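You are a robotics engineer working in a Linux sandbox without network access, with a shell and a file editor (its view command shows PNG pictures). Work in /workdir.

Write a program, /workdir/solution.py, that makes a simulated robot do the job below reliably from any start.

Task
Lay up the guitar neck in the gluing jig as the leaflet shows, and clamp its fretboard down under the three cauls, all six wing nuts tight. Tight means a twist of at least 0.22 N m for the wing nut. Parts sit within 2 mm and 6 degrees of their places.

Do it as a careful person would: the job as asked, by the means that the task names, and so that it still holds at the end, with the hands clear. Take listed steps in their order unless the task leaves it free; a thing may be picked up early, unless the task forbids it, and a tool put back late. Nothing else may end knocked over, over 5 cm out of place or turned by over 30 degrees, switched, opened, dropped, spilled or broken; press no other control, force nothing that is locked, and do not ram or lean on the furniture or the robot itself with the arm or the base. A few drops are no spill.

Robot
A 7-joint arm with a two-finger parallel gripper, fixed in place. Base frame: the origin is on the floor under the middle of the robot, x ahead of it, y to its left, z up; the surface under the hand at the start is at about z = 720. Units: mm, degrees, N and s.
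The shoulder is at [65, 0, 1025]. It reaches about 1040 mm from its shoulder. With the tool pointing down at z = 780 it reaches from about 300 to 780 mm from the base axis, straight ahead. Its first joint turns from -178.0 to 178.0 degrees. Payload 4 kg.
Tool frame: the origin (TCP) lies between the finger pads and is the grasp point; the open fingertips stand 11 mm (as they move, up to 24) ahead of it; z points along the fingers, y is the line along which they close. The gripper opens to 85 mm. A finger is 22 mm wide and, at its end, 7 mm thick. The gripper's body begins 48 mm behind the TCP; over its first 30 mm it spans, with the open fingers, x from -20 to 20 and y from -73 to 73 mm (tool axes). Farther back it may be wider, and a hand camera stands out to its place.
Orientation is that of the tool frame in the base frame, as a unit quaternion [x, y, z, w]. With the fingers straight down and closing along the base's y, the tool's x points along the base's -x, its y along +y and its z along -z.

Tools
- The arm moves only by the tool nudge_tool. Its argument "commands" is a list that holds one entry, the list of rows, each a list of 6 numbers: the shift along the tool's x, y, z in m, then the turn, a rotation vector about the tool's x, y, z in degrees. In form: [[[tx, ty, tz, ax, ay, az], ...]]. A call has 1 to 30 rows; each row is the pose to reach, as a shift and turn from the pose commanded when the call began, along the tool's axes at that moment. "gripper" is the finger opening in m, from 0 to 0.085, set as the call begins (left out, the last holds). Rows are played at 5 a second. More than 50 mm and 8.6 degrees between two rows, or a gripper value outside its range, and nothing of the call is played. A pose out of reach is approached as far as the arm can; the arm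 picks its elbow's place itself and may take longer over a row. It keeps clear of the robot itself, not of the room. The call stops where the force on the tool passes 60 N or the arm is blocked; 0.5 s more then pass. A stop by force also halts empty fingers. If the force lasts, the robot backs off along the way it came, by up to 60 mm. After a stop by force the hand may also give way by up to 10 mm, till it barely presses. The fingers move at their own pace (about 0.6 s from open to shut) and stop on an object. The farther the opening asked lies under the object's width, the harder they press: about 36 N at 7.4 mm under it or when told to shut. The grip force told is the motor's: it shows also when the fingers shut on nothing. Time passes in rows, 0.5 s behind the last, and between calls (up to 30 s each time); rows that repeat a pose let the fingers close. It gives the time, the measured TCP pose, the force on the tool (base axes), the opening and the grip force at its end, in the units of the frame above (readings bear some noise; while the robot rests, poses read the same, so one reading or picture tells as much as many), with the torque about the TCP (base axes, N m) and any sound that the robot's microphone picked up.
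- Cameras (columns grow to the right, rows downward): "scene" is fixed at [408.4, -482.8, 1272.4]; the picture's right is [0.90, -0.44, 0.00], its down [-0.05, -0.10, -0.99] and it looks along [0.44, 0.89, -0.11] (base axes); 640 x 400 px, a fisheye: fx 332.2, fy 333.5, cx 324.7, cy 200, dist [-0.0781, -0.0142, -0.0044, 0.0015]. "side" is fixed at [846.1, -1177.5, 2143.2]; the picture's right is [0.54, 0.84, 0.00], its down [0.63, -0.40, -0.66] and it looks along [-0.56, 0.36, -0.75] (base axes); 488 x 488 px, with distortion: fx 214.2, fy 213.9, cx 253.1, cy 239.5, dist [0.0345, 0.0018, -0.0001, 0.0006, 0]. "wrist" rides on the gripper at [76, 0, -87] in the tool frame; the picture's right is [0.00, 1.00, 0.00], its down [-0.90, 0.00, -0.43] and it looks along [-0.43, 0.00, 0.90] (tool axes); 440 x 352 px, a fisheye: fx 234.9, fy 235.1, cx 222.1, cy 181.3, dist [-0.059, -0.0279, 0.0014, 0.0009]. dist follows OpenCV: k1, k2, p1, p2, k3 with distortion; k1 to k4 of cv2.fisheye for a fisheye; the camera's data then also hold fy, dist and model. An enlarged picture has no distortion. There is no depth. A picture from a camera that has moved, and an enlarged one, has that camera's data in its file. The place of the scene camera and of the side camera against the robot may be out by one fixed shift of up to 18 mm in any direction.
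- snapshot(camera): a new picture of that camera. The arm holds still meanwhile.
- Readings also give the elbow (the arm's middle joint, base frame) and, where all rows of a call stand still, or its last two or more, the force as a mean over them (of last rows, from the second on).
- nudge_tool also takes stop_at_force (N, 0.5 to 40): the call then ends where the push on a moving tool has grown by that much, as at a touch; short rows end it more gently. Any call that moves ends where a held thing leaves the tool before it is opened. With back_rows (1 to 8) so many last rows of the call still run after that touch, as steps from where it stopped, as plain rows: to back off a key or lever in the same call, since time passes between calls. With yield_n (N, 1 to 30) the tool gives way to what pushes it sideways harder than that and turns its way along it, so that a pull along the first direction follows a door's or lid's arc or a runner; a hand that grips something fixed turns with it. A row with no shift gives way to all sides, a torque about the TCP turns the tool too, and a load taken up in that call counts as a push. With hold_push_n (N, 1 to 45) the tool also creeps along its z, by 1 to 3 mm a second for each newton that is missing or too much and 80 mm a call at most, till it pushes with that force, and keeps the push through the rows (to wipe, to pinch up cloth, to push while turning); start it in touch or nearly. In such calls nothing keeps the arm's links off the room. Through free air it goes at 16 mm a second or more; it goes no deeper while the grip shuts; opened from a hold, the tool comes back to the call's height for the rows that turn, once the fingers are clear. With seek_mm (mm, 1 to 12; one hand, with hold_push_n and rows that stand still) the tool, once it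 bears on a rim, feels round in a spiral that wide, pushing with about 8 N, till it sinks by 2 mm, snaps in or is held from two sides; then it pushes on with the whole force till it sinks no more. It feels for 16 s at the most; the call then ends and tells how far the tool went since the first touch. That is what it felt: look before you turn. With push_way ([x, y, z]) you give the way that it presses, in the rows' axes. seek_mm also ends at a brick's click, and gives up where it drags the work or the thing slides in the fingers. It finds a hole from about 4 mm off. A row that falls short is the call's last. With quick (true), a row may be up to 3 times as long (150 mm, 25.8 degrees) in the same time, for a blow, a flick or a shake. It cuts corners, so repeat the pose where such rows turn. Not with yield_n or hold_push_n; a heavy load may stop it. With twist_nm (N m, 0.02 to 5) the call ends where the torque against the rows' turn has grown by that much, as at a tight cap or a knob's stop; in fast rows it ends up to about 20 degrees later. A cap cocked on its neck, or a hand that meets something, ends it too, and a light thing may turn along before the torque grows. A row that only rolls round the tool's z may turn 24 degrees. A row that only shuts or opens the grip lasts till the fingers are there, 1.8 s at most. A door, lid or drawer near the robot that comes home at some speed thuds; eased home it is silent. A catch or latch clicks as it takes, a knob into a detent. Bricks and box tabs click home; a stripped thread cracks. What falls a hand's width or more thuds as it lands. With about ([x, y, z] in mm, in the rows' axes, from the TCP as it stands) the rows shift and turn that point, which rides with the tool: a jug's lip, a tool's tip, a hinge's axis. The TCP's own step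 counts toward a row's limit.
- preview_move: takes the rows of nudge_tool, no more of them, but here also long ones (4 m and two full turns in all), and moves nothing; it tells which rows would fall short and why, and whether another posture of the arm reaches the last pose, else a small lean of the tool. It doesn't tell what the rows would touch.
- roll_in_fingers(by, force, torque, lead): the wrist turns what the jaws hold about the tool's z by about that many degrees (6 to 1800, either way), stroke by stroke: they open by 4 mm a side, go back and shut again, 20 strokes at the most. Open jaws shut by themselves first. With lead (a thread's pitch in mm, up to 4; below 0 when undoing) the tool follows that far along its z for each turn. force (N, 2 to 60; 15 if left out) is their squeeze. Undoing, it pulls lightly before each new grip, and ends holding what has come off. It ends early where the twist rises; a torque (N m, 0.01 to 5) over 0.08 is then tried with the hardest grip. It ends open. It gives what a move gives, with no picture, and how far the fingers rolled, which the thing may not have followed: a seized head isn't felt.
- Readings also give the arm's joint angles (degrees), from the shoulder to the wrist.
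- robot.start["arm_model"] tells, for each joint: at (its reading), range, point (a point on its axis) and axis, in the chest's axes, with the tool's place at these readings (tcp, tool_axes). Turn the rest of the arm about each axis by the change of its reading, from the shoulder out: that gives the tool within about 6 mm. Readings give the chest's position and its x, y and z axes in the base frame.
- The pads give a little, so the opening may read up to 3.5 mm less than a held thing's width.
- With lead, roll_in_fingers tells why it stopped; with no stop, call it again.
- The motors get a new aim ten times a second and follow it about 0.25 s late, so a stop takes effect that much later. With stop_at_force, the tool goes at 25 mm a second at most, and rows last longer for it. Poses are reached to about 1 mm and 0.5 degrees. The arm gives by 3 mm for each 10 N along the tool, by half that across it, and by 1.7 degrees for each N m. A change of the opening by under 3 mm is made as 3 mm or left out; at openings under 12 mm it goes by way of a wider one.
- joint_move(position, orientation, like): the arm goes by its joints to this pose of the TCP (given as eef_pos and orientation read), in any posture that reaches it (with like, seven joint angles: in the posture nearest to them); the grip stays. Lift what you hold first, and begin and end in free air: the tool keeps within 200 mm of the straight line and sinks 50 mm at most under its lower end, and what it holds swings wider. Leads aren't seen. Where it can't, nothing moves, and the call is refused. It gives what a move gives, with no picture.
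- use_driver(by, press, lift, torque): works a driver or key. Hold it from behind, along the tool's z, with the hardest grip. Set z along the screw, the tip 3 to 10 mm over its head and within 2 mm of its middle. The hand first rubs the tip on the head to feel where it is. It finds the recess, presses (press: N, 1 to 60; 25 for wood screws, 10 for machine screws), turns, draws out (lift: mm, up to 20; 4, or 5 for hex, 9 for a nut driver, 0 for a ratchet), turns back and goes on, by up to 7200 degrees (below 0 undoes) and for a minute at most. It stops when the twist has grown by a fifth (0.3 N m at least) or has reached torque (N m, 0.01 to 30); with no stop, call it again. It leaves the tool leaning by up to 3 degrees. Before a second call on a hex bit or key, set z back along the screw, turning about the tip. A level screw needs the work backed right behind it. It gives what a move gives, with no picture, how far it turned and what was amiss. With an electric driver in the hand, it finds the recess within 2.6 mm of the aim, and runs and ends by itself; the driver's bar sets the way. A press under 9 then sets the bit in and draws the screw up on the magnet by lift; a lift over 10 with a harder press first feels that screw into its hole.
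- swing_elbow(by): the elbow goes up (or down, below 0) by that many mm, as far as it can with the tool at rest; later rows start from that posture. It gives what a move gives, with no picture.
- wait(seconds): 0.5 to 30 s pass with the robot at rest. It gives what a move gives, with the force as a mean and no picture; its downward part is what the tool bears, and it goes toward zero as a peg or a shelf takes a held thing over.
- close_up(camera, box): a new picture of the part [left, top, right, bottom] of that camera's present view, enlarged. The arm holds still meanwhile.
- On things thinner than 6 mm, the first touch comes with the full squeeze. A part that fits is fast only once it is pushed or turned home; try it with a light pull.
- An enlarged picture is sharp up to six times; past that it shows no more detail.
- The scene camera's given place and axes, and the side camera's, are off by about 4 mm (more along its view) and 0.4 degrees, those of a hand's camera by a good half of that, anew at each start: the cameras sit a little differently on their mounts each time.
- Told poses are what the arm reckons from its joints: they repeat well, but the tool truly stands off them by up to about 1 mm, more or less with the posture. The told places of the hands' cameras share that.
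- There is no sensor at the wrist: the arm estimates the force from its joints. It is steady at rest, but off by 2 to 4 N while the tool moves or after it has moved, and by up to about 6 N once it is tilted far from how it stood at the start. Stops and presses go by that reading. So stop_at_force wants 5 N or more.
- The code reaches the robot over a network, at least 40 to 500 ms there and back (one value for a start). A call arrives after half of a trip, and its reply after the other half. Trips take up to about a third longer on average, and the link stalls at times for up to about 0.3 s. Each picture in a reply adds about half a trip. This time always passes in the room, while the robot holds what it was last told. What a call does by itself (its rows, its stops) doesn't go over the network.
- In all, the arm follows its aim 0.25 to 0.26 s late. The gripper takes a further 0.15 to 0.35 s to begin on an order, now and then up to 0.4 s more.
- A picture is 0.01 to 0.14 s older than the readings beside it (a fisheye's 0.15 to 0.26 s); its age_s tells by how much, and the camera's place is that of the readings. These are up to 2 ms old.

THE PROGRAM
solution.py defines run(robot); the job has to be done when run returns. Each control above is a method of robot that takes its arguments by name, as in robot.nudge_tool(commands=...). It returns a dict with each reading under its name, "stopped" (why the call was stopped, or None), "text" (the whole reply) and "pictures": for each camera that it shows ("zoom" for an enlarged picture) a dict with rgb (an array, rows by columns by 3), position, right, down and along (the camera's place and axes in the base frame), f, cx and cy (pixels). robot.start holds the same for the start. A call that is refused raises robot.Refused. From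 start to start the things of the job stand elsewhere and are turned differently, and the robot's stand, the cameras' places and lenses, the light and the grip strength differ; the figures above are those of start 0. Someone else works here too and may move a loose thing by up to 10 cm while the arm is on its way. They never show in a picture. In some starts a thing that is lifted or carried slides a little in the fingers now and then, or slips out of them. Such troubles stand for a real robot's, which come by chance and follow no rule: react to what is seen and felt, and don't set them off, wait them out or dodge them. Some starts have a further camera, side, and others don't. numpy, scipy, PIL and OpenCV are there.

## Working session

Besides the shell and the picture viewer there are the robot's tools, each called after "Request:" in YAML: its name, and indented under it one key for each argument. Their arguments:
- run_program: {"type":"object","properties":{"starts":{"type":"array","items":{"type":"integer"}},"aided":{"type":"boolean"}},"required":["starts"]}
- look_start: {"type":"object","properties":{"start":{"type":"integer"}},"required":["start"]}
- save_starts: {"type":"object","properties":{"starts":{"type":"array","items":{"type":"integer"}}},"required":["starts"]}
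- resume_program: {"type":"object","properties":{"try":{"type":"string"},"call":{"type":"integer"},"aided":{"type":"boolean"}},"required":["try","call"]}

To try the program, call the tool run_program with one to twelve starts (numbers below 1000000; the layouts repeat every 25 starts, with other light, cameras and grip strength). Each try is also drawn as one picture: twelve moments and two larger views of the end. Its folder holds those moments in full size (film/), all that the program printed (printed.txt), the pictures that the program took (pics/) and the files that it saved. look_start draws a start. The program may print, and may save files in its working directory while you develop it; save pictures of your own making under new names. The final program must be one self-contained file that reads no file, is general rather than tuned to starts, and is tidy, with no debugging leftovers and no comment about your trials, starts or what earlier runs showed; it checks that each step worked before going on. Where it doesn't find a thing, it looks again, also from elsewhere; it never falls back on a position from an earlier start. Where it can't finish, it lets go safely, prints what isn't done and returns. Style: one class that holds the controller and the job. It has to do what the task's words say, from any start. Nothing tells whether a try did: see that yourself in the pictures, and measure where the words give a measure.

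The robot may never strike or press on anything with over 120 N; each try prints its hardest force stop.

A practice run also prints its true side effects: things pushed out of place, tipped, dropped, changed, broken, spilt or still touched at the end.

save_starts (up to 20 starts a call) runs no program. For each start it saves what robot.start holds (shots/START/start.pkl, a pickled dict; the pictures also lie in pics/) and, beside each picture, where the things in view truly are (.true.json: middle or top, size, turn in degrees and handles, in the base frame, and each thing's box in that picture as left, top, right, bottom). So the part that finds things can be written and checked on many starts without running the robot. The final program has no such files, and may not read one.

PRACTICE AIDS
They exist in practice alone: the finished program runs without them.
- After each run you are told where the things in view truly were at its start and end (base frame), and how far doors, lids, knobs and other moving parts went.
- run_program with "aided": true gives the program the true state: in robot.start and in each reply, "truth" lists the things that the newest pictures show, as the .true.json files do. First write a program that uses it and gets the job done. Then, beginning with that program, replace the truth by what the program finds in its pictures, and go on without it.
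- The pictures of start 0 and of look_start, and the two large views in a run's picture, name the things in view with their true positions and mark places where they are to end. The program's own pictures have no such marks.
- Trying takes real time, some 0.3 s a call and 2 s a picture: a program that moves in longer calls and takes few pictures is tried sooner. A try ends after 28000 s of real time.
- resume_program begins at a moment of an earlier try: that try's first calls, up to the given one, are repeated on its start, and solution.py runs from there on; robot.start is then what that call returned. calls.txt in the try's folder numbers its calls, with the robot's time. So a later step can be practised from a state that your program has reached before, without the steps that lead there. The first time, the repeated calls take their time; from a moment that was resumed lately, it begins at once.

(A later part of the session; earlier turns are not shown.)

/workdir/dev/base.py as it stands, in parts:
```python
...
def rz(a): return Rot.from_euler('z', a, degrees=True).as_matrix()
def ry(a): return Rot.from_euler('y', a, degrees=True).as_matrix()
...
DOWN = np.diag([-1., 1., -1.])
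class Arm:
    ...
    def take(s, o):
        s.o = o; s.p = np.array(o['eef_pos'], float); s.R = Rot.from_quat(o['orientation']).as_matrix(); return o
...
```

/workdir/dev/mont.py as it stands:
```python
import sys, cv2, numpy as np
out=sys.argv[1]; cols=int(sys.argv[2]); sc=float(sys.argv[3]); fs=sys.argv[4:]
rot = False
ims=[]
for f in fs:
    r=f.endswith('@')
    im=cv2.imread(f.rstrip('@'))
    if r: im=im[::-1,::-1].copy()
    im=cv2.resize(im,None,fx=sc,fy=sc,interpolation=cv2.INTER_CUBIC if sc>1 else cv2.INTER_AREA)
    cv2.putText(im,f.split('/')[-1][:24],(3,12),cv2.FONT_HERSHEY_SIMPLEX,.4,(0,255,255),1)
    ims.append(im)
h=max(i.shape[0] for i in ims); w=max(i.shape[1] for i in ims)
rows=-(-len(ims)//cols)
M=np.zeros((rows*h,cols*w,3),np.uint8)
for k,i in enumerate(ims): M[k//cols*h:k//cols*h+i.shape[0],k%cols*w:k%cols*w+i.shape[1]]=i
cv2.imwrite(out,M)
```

View /workdir/pics/m.png

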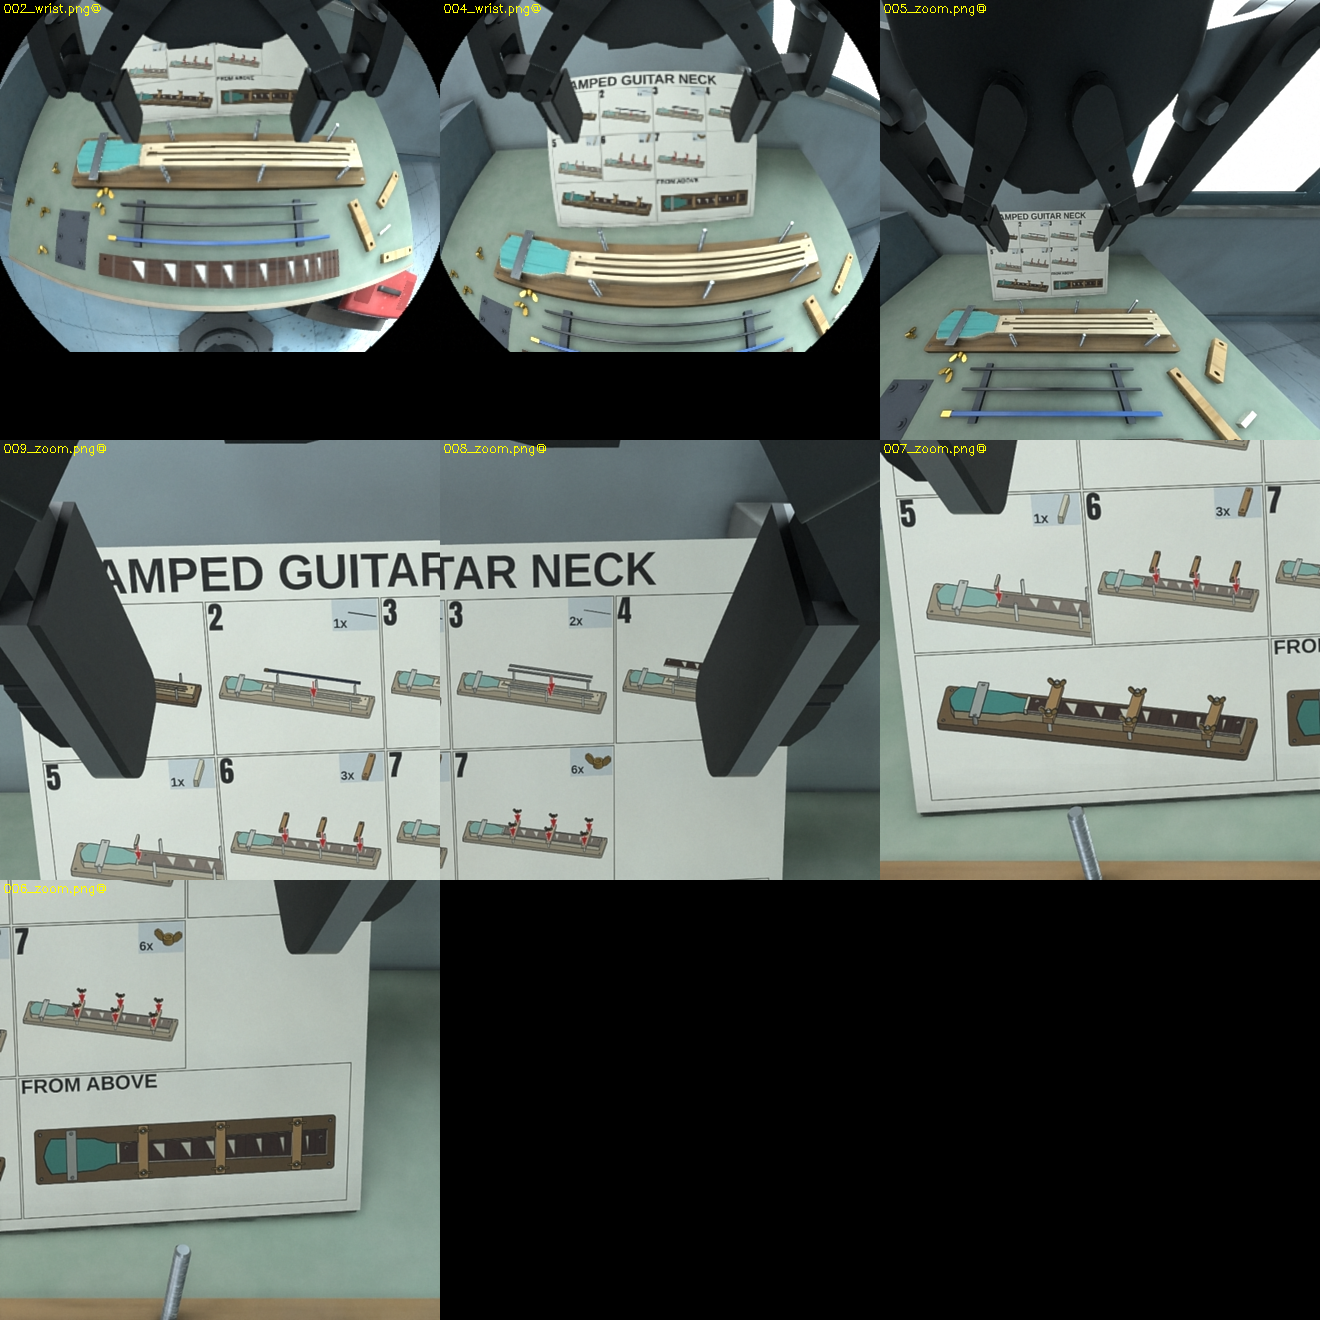

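View /workdir/pics/m2.png

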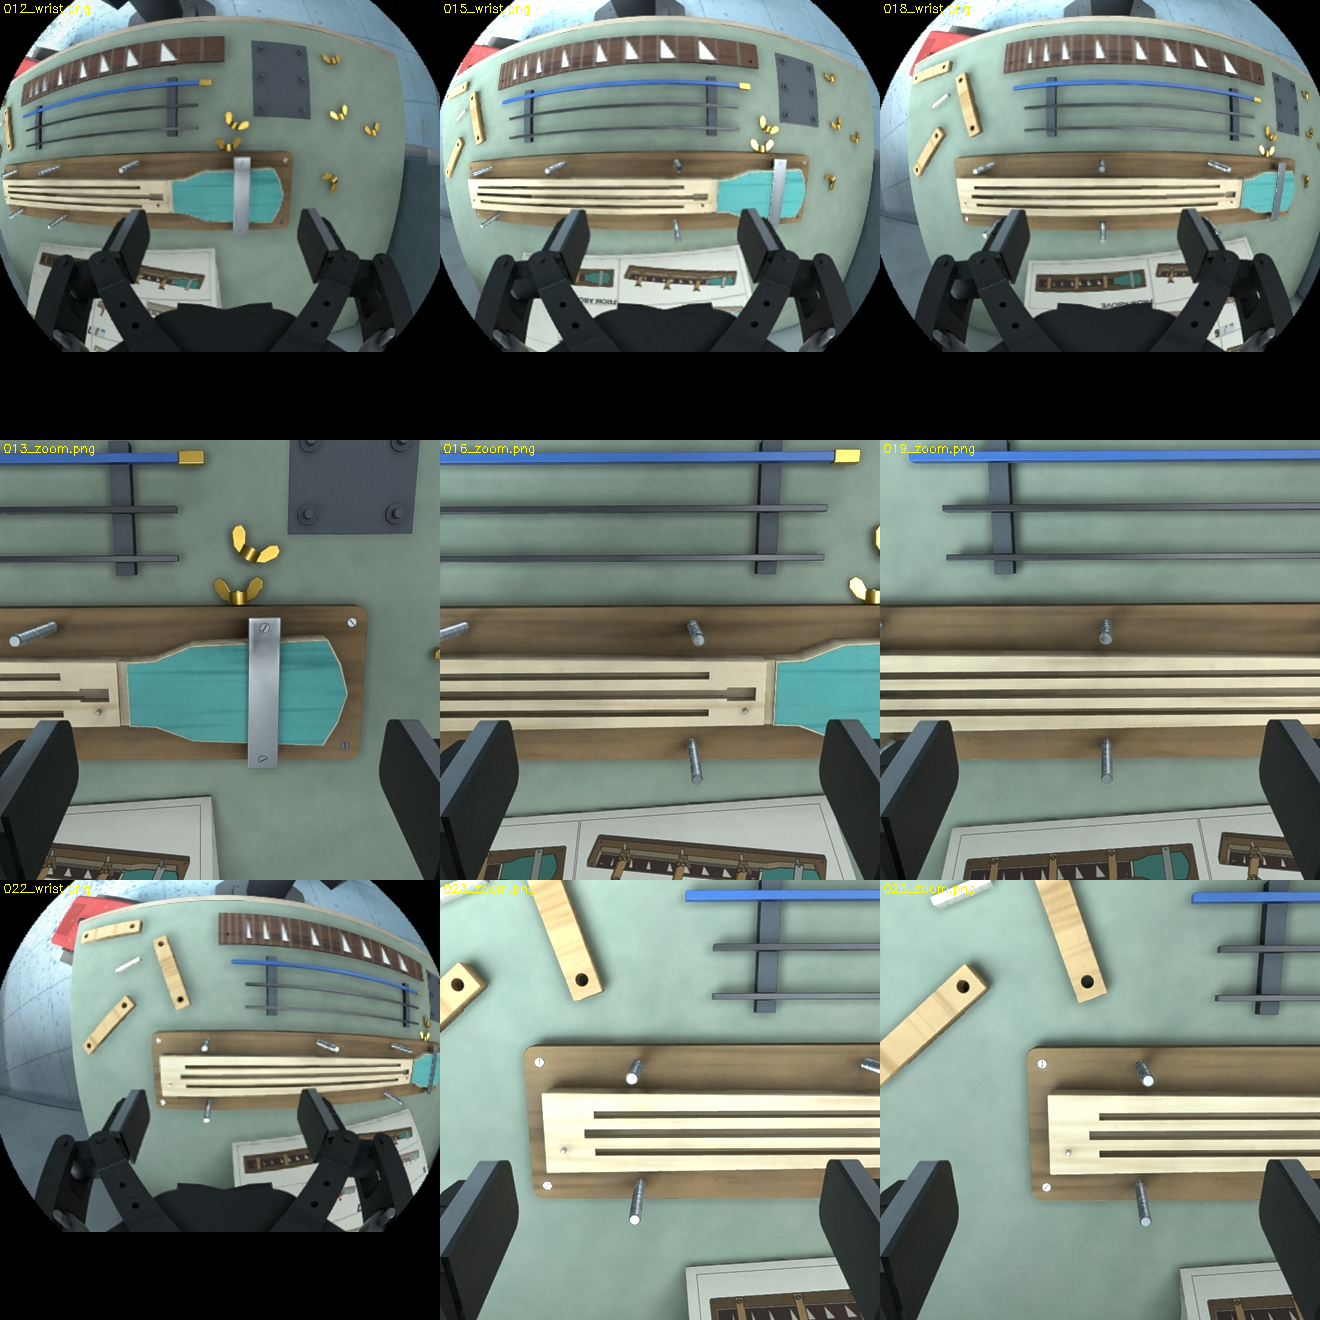

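```bash
cd /workdir; python3 - <<'EOF'
import pickle,cv2,numpy as np
ims=[pickle.load(open(f'shots/{s}/start.pkl','rb'))['pictures']['wrist']['rgb'][:,:,::-1] for s in range(12)]
cv2.imwrite('pics/m.png',np.vstack([np.hstack(ims[i*3:i*3+3]) for i in range(4)]))
EOF
```

```text
(no output)
```

View /workdir/pics/m.png

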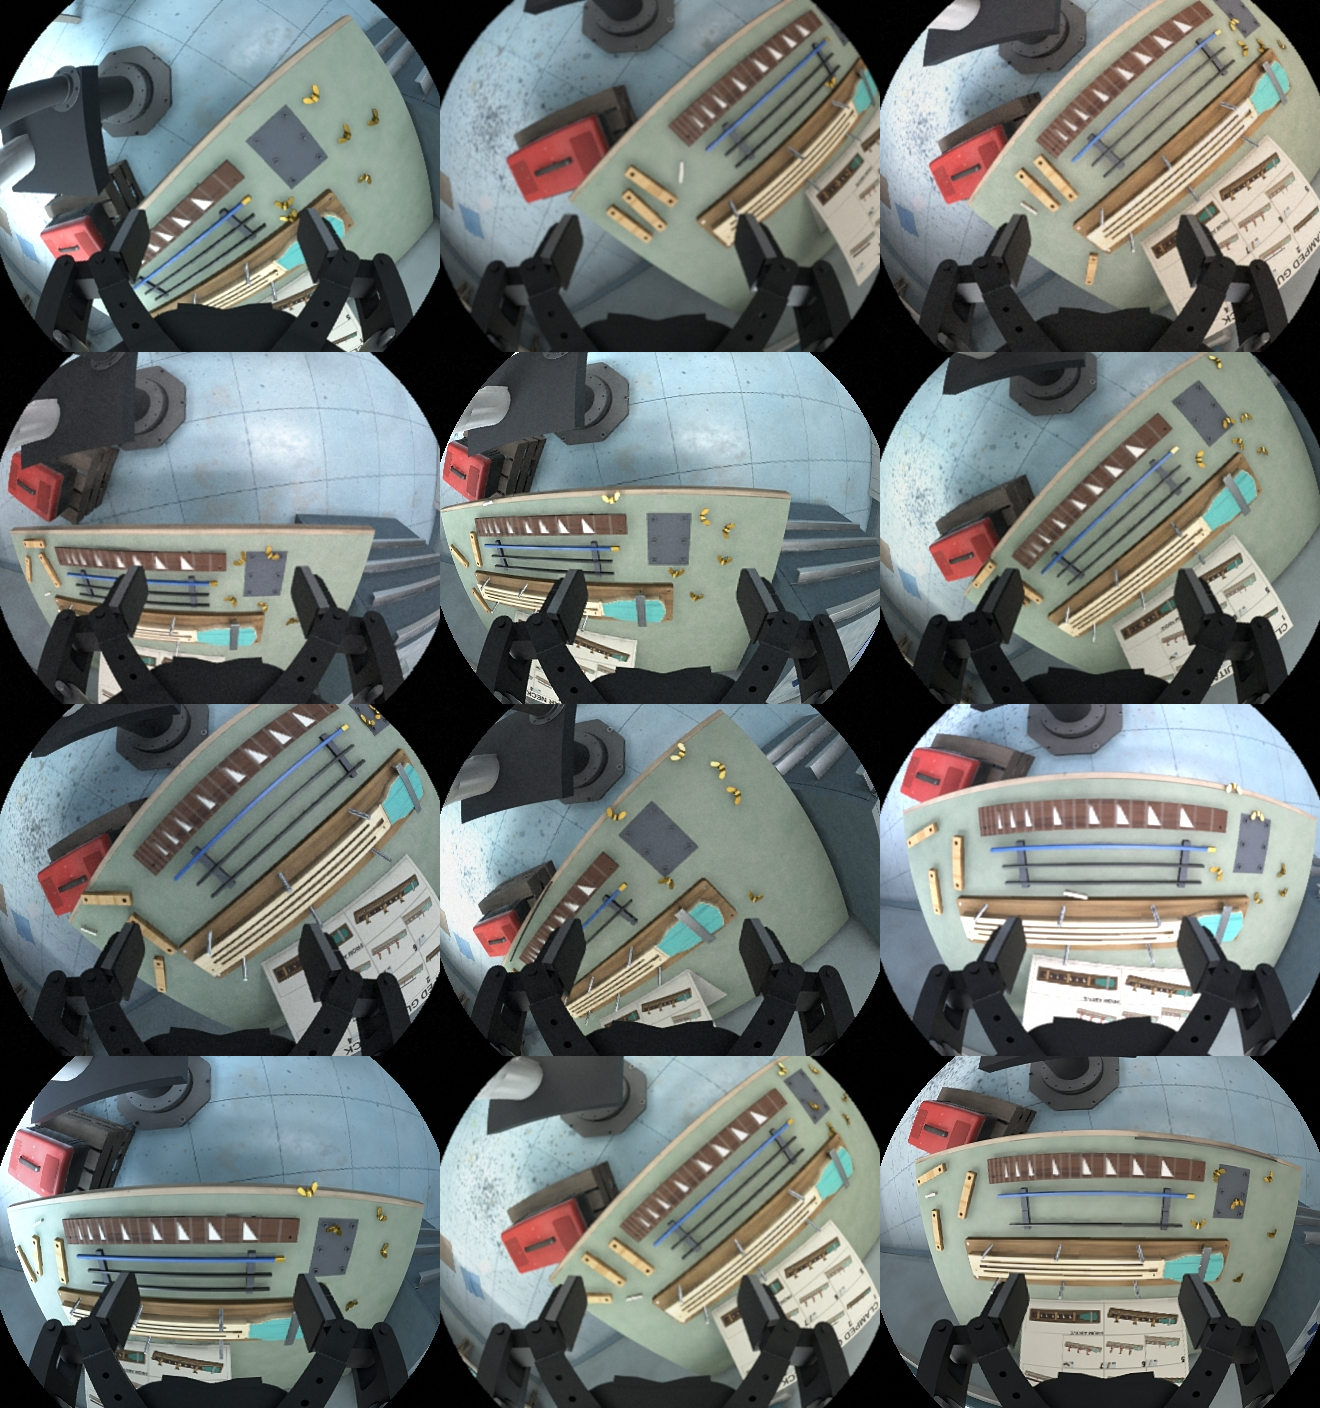

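```bash
cd /workdir; cat >> dev/base.py <<'EOF'

class Kin:
    def __init__(s, start):
        m = start['arm_model']; c = np.array(start['chest position'], float)
        s.at = np.array(m['at']); s.lo, s.hi = np.array(m['range']).T
        s.pt = np.array(m['point']) + c; s.ax = np.array(m['axis']); s.ax /= np.linalg.norm(s.ax, axis=1)[:, None]
        s.p0 = np.array(m['tcp']) + c; s.R0 = Rot.from_matrix(np.array(m['tool_axes']).T).as_matrix()
    def fk(s, q):
        R = np.eye(3); t = np.zeros(3); P = []; A = []
        for i in range(7):
            P.append(R @ s.pt[i] + t); A.append(R @ s.ax[i])
            Ri = cv2.Rodrigues(s.ax[i]*np.radians(q[i]-s.at[i]))[0]
            t = t + R @ (s.pt[i] - Ri @ s.pt[i]); R = R @ Ri
        return R @ s.p0 + t, R @ s.R0, np.array(P), np.array(A)
    def ik(s, p, R, q0, margin=3):
        q = np.array(q0, float)
        for it in range(100):
            pp, RR, P, A = s.fk(q)
            e = np.r_[(p-pp)/300, cv2.Rodrigues(R @ RR.T)[0].ravel()]
            if np.abs(e).max() < 1e-3: return q
            J = np.vstack([np.cross(A, pp-P).T/300, A.T])
            dq = J.T @ np.linalg.solve(J @ J.T + 1e-3*np.eye(6), e)
            dq *= min(1, .3/np.abs(dq).max())
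            q = np.clip(q + np.degrees(dq), s.lo+margin, s.hi-margin)
        return None
    def best(s, p, R):
        az = np.degrees(np.arctan2(p[1], p[0]-60))
        out = []
        for j7 in (0, 100, -100):
            q = s.ik(p, R, [az, 35, 0, 75, 0, 70, j7])
            if q is not None: out.append(q)
        return min(out, key=lambda q: abs(q[2])+abs(q[4])+.2*abs(q[6])) if out else None
def look_pose(target, dist, az, tilt, px=(0,0)):
    """camera on the side az (deg) of the tool; tilt = lean of the view from straight down, toward az"""
    R = rz(az+180) @ DOWN @ ry(25.5 + tilt)
    along = R @ np.array([-0.43, 0, 0.903])
    c = np.array(target, float) - dist*along
    return c - R @ np.array([76, 0, -87.]), R
EOF
cat dev/base.py > solution.py; cat >> solution.py <<'EOF'
def run(robot):
    a = Arm(robot); k = Kin(robot.start); t0=time.time()
    def jm(p,R):
        q = k.best(p,R)
        if q is None: print('no ik', p); return False
        try: o = a.take(robot.joint_move(position=list(p), orientation=list(Rot.from_matrix(R).as_quat()), like=list(q)))
        except robot.Refused as e: print('refused', e); return False
        a.cp, a.cR = np.array(p), R
        print(np.round(p), np.round(q), o['joint angles'], o['eef_pos'], o['clock'], o['stopped'], round(time.time()-t0,1)); return True
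    def zoom(name, w, c=(222,160)):
        o = robot.close_up(camera='wrist', box=[int(c[0]-w/2), int(c[1]-w/2), int(c[0]+w/2), int(c[1]+w/2)])
        z = o['pictures']['zoom']; z['tcp']=o['eef_pos']; z['quat']=o['orientation']
        pickle.dump(z, open(f'{name}.pkl','wb')); print(name, z['f'], z['cx'], z['cy'], round(time.time()-t0,1))
    def see(name, target, dist, az, tilt, w):
        p,R = look_pose(target, dist, az, tilt)
        if jm(p,R): zoom(name, w, (222,181))
    jm(np.array([450,130,1000.]), rz(180)@DOWN); print(a.o['text'])
    robot.snapshot(camera='wrist')
    for i,y in enumerate((470, 350, 230, 120, 0, -110)):
        see(f'jig{i}', [640,y,745], 260, 0, 0, 130)
    for i,y in enumerate((350, 120, -110)):
        see(f'jigs{i}', [640,y,760], 260, 0, 40, 110)
    see('headA', [640,350,750], 230, 0, 0, 74)
    see('headB', [640,350,750], 230, 90, 35, 74)
    see('headC', [640,350,750], 230, -90, 35, 74)
    see('heelA', [640,-90,750], 230, 0, 0, 74)
    see('heelB', [640,-90,750], 230, -90, -45, 74)
    see('rackA', [470,330,730], 220, 0, 0, 140)
    see('rackB', [470,-60,730], 220, 0, 0, 140)
    see('rackC', [450,340,730], 220, 90, -60, 120)
    see('rackD', [450,-80,730], 220, -90, -60, 120)
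    see('plateA', [450,450,725], 220, 0, 0, 140)
    see('plateB', [450,450,725], 220, 0, 35, 120)
    see('nutA', [527,357,727], 200, 0, 0, 74)
    see('nutB', [527,357,727], 200, 47, 35, 74)
    see('nutC', [527,357,727], 200, 137, -55, 74)
    see('nutD', [527,357,727], 200, -43, -55, 74)
    see('boneA', [572,78,727], 200, 0, 0, 74)
    see('boneB', [572,78,727], 220, 0, 35, 74)
    see('boneC', [572,78,727], 220, 90, -55, 74)
    see('caulA', [500,-170,735], 200, 0, 0, 150)
    see('caulB', [500,-170,735], 200, -90, -60, 150)
    for i,y in enumerate((0,100,200,300)):
        see(f'leaf{i}', [860,y,890], 330, 0, 50, 110)
EOF
```

```text
(no output)
```

Request:
run_program:
  starts: [8]

```text
start 8: the program crashed; ended at 13 s after 4 calls; force stops 0; side effects: none; picture: runs/004_start8/film.png
truly, at the start (base frame, mm): truss rod middle [477.0, 130.0, 733.0], turned -90.0 degrees; carbon strip middle [511.0, 130.0, 733.0], turned -90.0 degrees; carbon strip middle [545.0, 130.0, 733.0], turned -90.0 degrees; slotted fretboard middle [421.0, 130.0, 731.0], turned -90.0 degrees; bone nut middle [572.0, 78.0, 726.0], turned 167.0 degrees; cork-faced caul middle [500.0, -170.0, 729.0], turned 77.0 degrees; cork-faced caul middle [426.0, -280.0, 729.0], turned -169.0 degrees; cork-faced caul middle [568.0, -270.0, 729.0], turned 78.0 degrees; wing nut middle [527.0, 357.0, 727.0], turned 47.0 degrees; wing nut middle [398.0, 443.0, 727.0], turned 93.0 degrees; wing nut middle [574.0, 593.0, 727.0], turned -78.0 degrees; wing nut middle [516.0, 562.0, 727.0], turned -17.0 degrees; wing nut middle [353.0, 374.0, 727.0], turned 93.0 degrees; wing nut middle [590.0, 496.0, 727.0], turned -132.0 degrees
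truly, at the end (base frame, mm): truss rod middle [477.0, 130.0, 733.0], turned -90.0 degrees; carbon strip middle [511.0, 130.0, 733.0], turned -90.0 degrees; carbon strip middle [545.0, 130.0, 733.0], turned -90.0 degrees; slotted fretboard middle [421.0, 130.0, 731.0], turned -90.0 degrees; bone nut middle [572.0, 78.0, 726.0], turned 167.0 degrees; cork-faced caul middle [500.0, -170.0, 729.0], turned 77.0 degrees; cork-faced caul middle [426.0, -280.0, 729.0], turned -169.0 degrees; cork-faced caul middle [568.0, -270.0, 729.0], turned 78.0 degrees; wing nut middle [527.0, 357.0, 727.0], turned 47.0 degrees; wing nut middle [516.0, 562.0, 727.0], turned -17.0 degrees; wing nut middle [590.0, 496.0, 727.0], turned -132.0 degrees; leaflet middle [859.0, 159.0, 853.0], turned -99.0 degrees; safety goggles middle [734.0, 855.0, 987.0], turned -90.0 degrees
[ 450.  130. 1000.] [ 21.  16.   4.  96.  -1.  68. -17.] [20.6, 16.4, 3.3, 95.8, -1.1, 67.6, -16.9] [450.1, 129.8, 999.7] 8.8 None 10.0
clock: 8.8
eef_pos: [450.1, 129.8, 999.7]
orientation: [1.0, 0.002, 0.001, -0.001]
wrist_force: [0.6, -0.8, -0.8]
ft_torque: [0.09, 0.06, -0.17]
finger_gap: 85.1
grip_force: 0.0
joint angles: [20.6, 16.4, 3.3, 95.8, -1.1, 67.6, -16.9]
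elbow: [174.1, 36.8, 1427.9]
chest position: [0.1, -0.0, 1024.9]
chest axes: [[1.0, 0.0, 0.0], [0.0, 1.0, 0.0], [0.0, 0.0, 1.0]]
[609. 470. 894.] [ 57.  53.  20.  59.   3.  52. -49.] [56.4, 52.9, 19.1, 58.2, 4.0, 52.9, -48.9] [608.6, 469.8, 893.4] 12.0 None 14.4
Traceback (most recent call last):
  File "solution.py", line 89, in run
    see(f'jig{i}', [640,y,745], 260, 0, 0, 130)
    ~~~^^^^^^^^^^^^^^^^^^^^^^^^^^^^^^^^^^^^^^^^
  File "solution.py", line 85, in see
    if jm(p,R): zoom(name, w, (222,181))
                ~~~~^^^^^^^^^^^^^^^^^^^^
  File "solution.py", line 81, in zoom
    z = o['pictures']['zoom']; z['tcp']=o['eef_pos']; z['quat']=o['orientation']
                                        ~^^^^^^^^^^^
KeyError: 'eef_pos'
```

```bash
cd /workdir; ls runs/*start8 ; cat runs/*start8/printed.txt
```

```text
calls.txt
film
film.png
pics
printed.txt
solution.py
[ 450.  130. 1000.] [ 21.  16.   4.  96.  -1.  68. -17.] [20.6, 16.4, 3.3, 95.8, -1.1, 67.6, -16.9] [450.1, 129.8, 999.7] 8.8 None 10.0
clock: 8.8
eef_pos: [450.1, 129.8, 999.7]
orientation: [1.0, 0.002, 0.001, -0.001]
wrist_force: [0.6, -0.8, -0.8]
ft_torque: [0.09, 0.06, -0.17]
finger_gap: 85.1
grip_force: 0.0
joint angles: [20.6, 16.4, 3.3, 95.8, -1.1, 67.6, -16.9]
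elbow: [174.1, 36.8, 1427.9]
chest position: [0.1, -0.0, 1024.9]
chest axes: [[1.0, 0.0, 0.0], [0.0, 1.0, 0.0], [0.0, 0.0, 1.0]]
[609. 470. 894.] [ 57.  53.  20.  59.   3.  52. -49.] [56.4, 52.9, 19.1, 58.2, 4.0, 52.9, -48.9] [608.6, 469.8, 893.4] 12.0 None 14.4
Traceback (most recent call last):
  File "solution.py", line 89, in run
    see(f'jig{i}', [640,y,745], 260, 0, 0, 130)
    ~~~^^^^^^^^^^^^^^^^^^^^^^^^^^^^^^^^^^^^^^^^
  File "solution.py", line 85, in see
    if jm(p,R): zoom(name, w, (222,181))
                ~~~~^^^^^^^^^^^^^^^^^^^^
  File "solution.py", line 81, in zoom
    z = o['pictures']['zoom']; z['tcp']=o['eef_pos']; z['quat']=o['orientation']
                                        ~^^^^^^^^^^^
KeyError: 'eef_pos'
```

```bash
cd /workdir; sed -i "s/z\['tcp'\]=o\['eef_pos'\]; z\['quat'\]=o\['orientation'\]/z['tcp']=a.o['eef_pos']; z['quat']=a.o['orientation']/" solution.py
```

```text
(no output)
```

Request:
run_program:
  starts: [8]
  aided: true

```text
start 8: the program ran to its end; ended at 158 s after 59 calls; force stops 1, the hardest at 83 N; side effects: none; picture: runs/005_start8/film.png
truly, at the start (base frame, mm): truss rod middle [477.0, 130.0, 733.0], turned -90.0 degrees; carbon strip middle [511.0, 130.0, 733.0], turned -90.0 degrees; carbon strip middle [545.0, 130.0, 733.0], turned -90.0 degrees; slotted fretboard middle [421.0, 130.0, 731.0], turned -90.0 degrees; bone nut middle [572.0, 78.0, 726.0], turned 167.0 degrees; cork-faced caul middle [500.0, -170.0, 729.0], turned 77.0 degrees; cork-faced caul middle [426.0, -280.0, 729.0], turned -169.0 degrees; cork-faced caul middle [568.0, -270.0, 729.0], turned 78.0 degrees; wing nut middle [527.0, 357.0, 727.0], turned 47.0 degrees; wing nut middle [398.0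, 443.0, 727.0], turned 93.0 degrees; wing nut middle [574.0, 593.0, 727.0], turned -78.0 degrees; wing nut middle [516.0, 562.0, 727.0], turned -17.0 degrees; wing nut middle [353.0, 374.0, 727.0], turned 93.0 degrees; wing nut middle [590.0, 496.0, 727.0], turned -132.0 degrees
truly, at the end (base frame, mm): truss rod middle [464.0, 131.0, 736.0], turned -95.0 degrees; carbon strip middle [511.0, 130.0, 733.0], turned -90.0 degrees; carbon strip middle [552.0, 158.0, 730.0], turned -87.0 degrees; slotted fretboard middle [421.0, 130.0, 731.0], turned -90.0 degrees; bone nut middle [572.0, 78.0, 726.0], turned 167.0 degrees; cork-faced caul middle [500.0, -170.0, 729.0], turned 77.0 degrees; cork-faced caul middle [426.0, -280.0, 729.0], turned -169.0 degrees; cork-faced caul middle [568.0, -270.0, 729.0], turned 78.0 degrees; wing nut middle [590.0, 496.0, 727.0], turned -132.0 degrees; leaflet middle [859.0, 159.0, 853.0], turned -99.0 degrees
 92.3, -31.6, 68.8, -28.6] [449.7, -159.0, 811.5] 84.9 None 117.7
rackD 816.1 220.1 220.8 119.1
[419. 450. 834.] [ 81.  44.  28.  94.   6.  33. -66.] [80.0, 44.0, 27.1, 94.1, 7.2, 32.8, -67.6] [418.2, 449.7, 833.8] 91.7 None 129.5
plateA 685.2 220.2 220.9 130.8
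refused it found no way there; nothing moved
[496. 357. 816.] [ 66.  43.  26. 102.   5.  21. -54.] [65.8, 42.4, 25.0, 102.0, 7.0, 21.3, -55.7] [495.9, 357.3, 816.3] 94.5 None 134.0
nutA 1370.4 220.2 221.9 135.0
[475. 301. 782.] [ 11.  64. -16. 140.  17. -76.  23.] [11.1, 63.4, -16.1, 139.7, 16.9, -75.4, 23.3] [474.7, 301.4, 781.5] 101.1 None 147.0
nutB 1370.4 220.2 221.9 148.2
[487. 394. 804.] [65. 55. 16. 74. 19. 58. 70.] [64.6, 55.0, 13.9, 73.9, 21.0, 58.7, 68.7] [487.0, 394.5, 803.6] 109.5 None 163.9
nutC 1370.4 220.2 221.9 165.2
[567. 320. 804.] [ 13.  64. -16.  54. -13.  76. -60.] [13.7, 63.8, -13.9, 54.2, -14.6, 76.3, -59.2] [566.5, 319.4, 803.9] 117.6 None 174.6
nutD 1370.4 220.2 221.9 176.0
[541.  78. 816.] [ 20.  32.  10. 123.   3.  -0. -16.] [24.6, 45.7, 5.5, 94.8, -1.5, 28.5, -34.7] [589.2, 187.3, 772.9] 121.7 the force on the tool passed its limit at 83 N (the readings are from after the stop); the commanded pose is now the measured one 181.1
boneA 1370.4 220.2 221.9 182.0
no ik [483.97516121  78.         798.17263067]
[572. 149. 815.] [39. 55. 17. 73. 13. 68. 57.] [38.1, 54.7, 15.5, 72.4, 14.2, 68.8, 55.6] [572.2, 149.9, 815.0] 127.9 None 191.3
boneC 1370.4 220.2 221.9 192.8
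[ 469. -170.  824.] [-51.  32. -25. 128.  -7.   1.  38.] [-50.6, 31.6, -25.0, 127.9, -8.9, 0.8, 40.5] [468.7, -169.8, 824.2] 133.4 None 199.1
caulA 631.3 220.2 220.8 200.3
[ 500. -231.  806.] [-52.  59. -19.  71. -11.  75. -46.] [-51.0, 58.3, -17.0, 70.9, -11.8, 75.0, -45.3] [500.0, -231.4, 805.9] 139.2 None 206.5
caulB 631.3 220.2 220.8 207.9
[ 672.    0. 1007.] [  0.  31.   0. 131.   0. -58.  -0.] [0.0, 31.4, 0.1, 131.3, 0.1, -58.2, -0.2] [672.4, 0.5, 1006.3] 147.5 None 217.3
leaf0 898.2 220.4 221.2 218.8
[ 672.  100. 1007.] [ 47.  37.  41. 130.  -7. -51. -21.] [47.3, 37.3, 41.2, 129.5, -6.9, -51.0, -21.6] [672.2, 99.7, 1006.4] 151.2 None 221.1
leaf1 898.2 220.4 221.2 221.8
[ 672.  200. 1007.] [ 74.  52.  65. 122.  -7. -35. -43.] [73.8, 50.8, 63.6, 122.0, -8.5, -35.2, -41.1] [672.4, 200.1, 1006.5] 154.2 None 226.1
leaf2 898.2 220.4 221.2 227.1
[ 672.  300. 1007.] [ 87.  64.  76. 110.   1. -17. -65.] [86.4, 63.4, 74.8, 110.4, -2.4, -17.3, -61.1] [671.8, 300.2, 1006.8] 157.1 None 229.4
leaf3 898.2 220.4 221.2 230.8
```

```bash
cd /workdir; ls runs/005_start8 ; tail -n +12 runs/005_start8/printed.txt
```

```text
boneA.pkl
boneC.pkl
calls.txt
caulA.pkl
caulB.pkl
film
film.png
headA.pkl
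headB.pkl
heelA.pkl
heelB.pkl
jig0.pkl
jig1.pkl
jig2.pkl
jig3.pkl
jig4.pkl
jig5.pkl
jigs0.pkl
leaf0.pkl
leaf1.pkl
leaf2.pkl
leaf3.pkl
nutA.pkl
nutB.pkl
nutC.pkl
nutD.pkl
pics
plateA.pkl
printed.txt
rackA.pkl
rackB.pkl
rackC.pkl
rackD.pkl
solution.py
chest axes: [[1.0, 0.0, 0.0], [0.0, 1.0, 0.0], [0.0, 0.0, 1.0]]
[609. 470. 894.] [ 57.  53.  20.  59.   3.  52. -49.] [56.4, 52.9, 19.1, 58.2, 4.0, 52.9, -48.9] [608.6, 469.8, 893.4] 12.0 None 15.6
jig0 746.1 220.2 220.9 16.7
[609. 350. 894.] [ 50.  42.  18.  82.   6.  38. -43.] [50.3, 41.8, 18.3, 81.3, 5.4, 38.3, -42.3] [608.8, 350.0, 894.3] 14.8 None 19.4
jig1 746.1 220.2 220.9 20.7
[609. 230. 894.] [ 39.  34.  15.  97.   7.  28. -33.] [39.0, 34.0, 15.7, 96.5, 5.7, 27.9, -32.1] [608.8, 229.8, 894.1] 17.0 None 22.9
jig2 746.1 220.2 220.9 23.8
[609. 120. 894.] [ 23.  29.   9. 105.   5.  21. -20.] [22.6, 29.3, 9.7, 104.8, 4.5, 21.8, -19.0] [608.4, 119.3, 894.2] 19.4 None 26.3
jig3 746.1 220.2 220.9 27.3
[609.   0. 894.] [ -1.  28.  -0. 108.   0.  19.  -0.] [-1.1, 27.7, -1.2, 107.7, 1.4, 19.3, -1.1] [608.3, -0.3, 894.1] 22.0 None 30.1
jig4 746.1 220.2 220.9 31.4
[ 609. -110.  894.] [-22.  30. -10. 105.  -4.  21.  18.] [-21.7, 29.7, -9.6, 104.7, -3.7, 21.4, 17.5] [608.4, -109.9, 893.9] 24.6 None 34.1
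jig5 746.1 220.2 220.9 35.1
[520. 350. 854.] [ 49.  53. -19. 116. -66. -74.  18.] [49.3, 53.3, -19.3, 116.1, -66.4, -73.8, 18.9] [520.0, 350.3, 854.2] 31.7 None 46.9
jigs0 898.2 220.4 221.2 48.2
no ik [520.37194148 120.         853.8599809 ]
no ik [ 520.37194148 -110.          853.8599809 ]
[609. 350. 869.] [ 51.  44.  19.  83.   5.  35. -43.] [50.4, 43.7, 18.4, 83.2, 5.2, 34.4, -42.7] [609.0, 349.8, 869.0] 38.9 None 57.6
headA 1370.4 220.2 221.9 58.9
[640. 256. 829.] [-26.  77. -55.  75. -11.  45. 103.] [-26.2, 76.8, -55.5, 74.7, -9.2, 45.3, 101.2] [640.0, 256.3, 830.0] 48.0 None 67.3
headB 1370.4 220.2 221.9 68.6
no ik [640.         443.76672942 829.36174491]
[609. -90. 869.] [-18.  32.  -8. 107.  -3.  16.  15.] [-17.4, 31.5, -7.1, 107.5, -5.0, 16.2, 16.9] [609.0, -90.6, 869.0] 54.0 None 74.9
heelA 1370.4 220.2 221.9 76.1
[ 640. -152.  856.] [-29.  55. -12.  58.  -8.  75. -66.] [-29.1, 55.6, -12.6, 57.4, -8.0, 75.1, -66.5] [640.1, -151.7, 855.8] 59.7 None 82.9
heelB 1370.4 220.2 221.9 84.2
[439. 330. 839.] [ 73.  35.  29. 113.  10.  19. -61.] [73.1, 35.4, 28.4, 112.7, 11.4, 19.1, -61.7] [438.4, 330.1, 838.4] 65.8 None 90.9
rackA 685.2 220.2 220.9 92.2
[439. -60. 839.] [-27.  23. -16. 140.  -4.  -7.  17.] [-25.9, 22.5, -15.1, 139.8, -2.0, -6.4, 14.9] [438.9, -60.0, 838.5] 71.8 None 99.6
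rackB 685.2 220.2 220.9 100.9
[450. 419. 811.] [ 56.  74.  -1.  29.  20. 106.  33.] [56.3, 74.1, -1.5, 29.6, 20.1, 105.5, 33.1] [449.3, 418.5, 811.0] 79.0 None 108.9
rackC 816.1 220.1 220.8 110.4
[ 450. -159.  811.] [-38.  48.   5.  92. -31.  68. -29.] [-37.3, 47.8, 5.8, 92.3, -31.6, 68.8, -28.6] [449.7, -159.0, 811.5] 84.9 None 117.7
rackD 816.1 220.1 220.8 119.1
[419. 450. 834.] [ 81.  44.  28.  94.   6.  33. -66.] [80.0, 44.0, 27.1, 94.1, 7.2, 32.8, -67.6] [418.2, 449.7, 833.8] 91.7 None 129.5
plateA 685.2 220.2 220.9 130.8
refused it found no way there; nothing moved
[496. 357. 816.] [ 66.  43.  26. 102.   5.  21. -54.] [65.8, 42.4, 25.0, 102.0, 7.0, 21.3, -55.7] [495.9, 357.3, 816.3] 94.5 None 134.0
nutA 1370.4 220.2 221.9 135.0
[475. 301. 782.] [ 11.  64. -16. 140.  17. -76.  23.] [11.1, 63.4, -16.1, 139.7, 16.9, -75.4, 23.3] [474.7, 301.4, 781.5] 101.1 None 147.0
nutB 1370.4 220.2 221.9 148.2
[487. 394. 804.] [65. 55. 16. 74. 19. 58. 70.] [64.6, 55.0, 13.9, 73.9, 21.0, 58.7, 68.7] [487.0, 394.5, 803.6] 109.5 None 163.9
nutC 1370.4 220.2 221.9 165.2
[567. 320. 804.] [ 13.  64. -16.  54. -13.  76. -60.] [13.7, 63.8, -13.9, 54.2, -14.6, 76.3, -59.2] [566.5, 319.4, 803.9] 117.6 None 174.6
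nutD 1370.4 220.2 221.9 176.0
[541.  78. 816.] [ 20.  32.  10. 123.   3.  -0. -16.] [24.6, 45.7, 5.5, 94.8, -1.5, 28.5, -34.7] [589.2, 187.3, 772.9] 121.7 the force on the tool passed its limit at 83 N (the readings are from after the stop); the commanded pose is now the measured one 181.1
boneA 1370.4 220.2 221.9 182.0
no ik [483.97516121  78.         798.17263067]
[572. 149. 815.] [39. 55. 17. 73. 13. 68. 57.] [38.1, 54.7, 15.5, 72.4, 14.2, 68.8, 55.6] [572.2, 149.9, 815.0] 127.9 None 191.3
boneC 1370.4 220.2 221.9 192.8
[ 469. -170.  824.] [-51.  32. -25. 128.  -7.   1.  38.] [-50.6, 31.6, -25.0, 127.9, -8.9, 0.8, 40.5] [468.7, -169.8, 824.2] 133.4 None 199.1
caulA 631.3 220.2 220.8 200.3
[ 500. -231.  806.] [-52.  59. -19.  71. -11.  75. -46.] [-51.0, 58.3, -17.0, 70.9, -11.8, 75.0, -45.3] [500.0, -231.4, 805.9] 139.2 None 206.5
caulB 631.3 220.2 220.8 207.9
[ 672.    0. 1007.] [  0.  31.   0. 131.   0. -58.  -0.] [0.0, 31.4, 0.1, 131.3, 0.1, -58.2, -0.2] [672.4, 0.5, 1006.3] 147.5 None 217.3
leaf0 898.2 220.4 221.2 218.8
[ 672.  100. 1007.] [ 47.  37.  41. 130.  -7. -51. -21.] [47.3, 37.3, 41.2, 129.5, -6.9, -51.0, -21.6] [672.2, 99.7, 1006.4] 151.2 None 221.1
leaf1 898.2 220.4 221.2 221.8
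[ 672.  200. 1007.] [ 74.  52.  65. 122.  -7. -35. -43.] [73.8, 50.8, 63.6, 122.0, -8.5, -35.2, -41.1] [672.4, 200.1, 1006.5] 154.2 None 226.1
leaf2 898.2 220.4 221.2 227.1
[ 672.  300. 1007.] [ 87.  64.  76. 110.   1. -17. -65.] [86.4, 63.4, 74.8, 110.4, -2.4, -17.3, -61.1] [671.8, 300.2, 1006.8] 157.1 None 229.4
leaf3 898.2 220.4 221.2 230.8
```

```bash
cd /workdir; python3 - <<'EOF'
import pickle,cv2,glob,os
os.makedirs('scan',exist_ok=True)
for f in glob.glob('runs/005_start8/*.pkl'):
    z=pickle.load(open(f,'rb')); cv2.imwrite('scan/'+os.path.basename(f)[:-4]+'.png', z['rgb'][:,:,::-1])
EOF
cd scan; python3 ../dev/mont.py ../pics/m.png 3 1 jig0.png jig1.png jig2.png jig3.png jig4.png jig5.png jigs0.png headB.png heelB.png;  python3 ../dev/mont.py ../pics/m2.png 3 1 rackA.png rackB.png rackC.png rackD.png plateA.png boneC.png caulA.png caulB.png nutB.png
```

```text
(no output)
```

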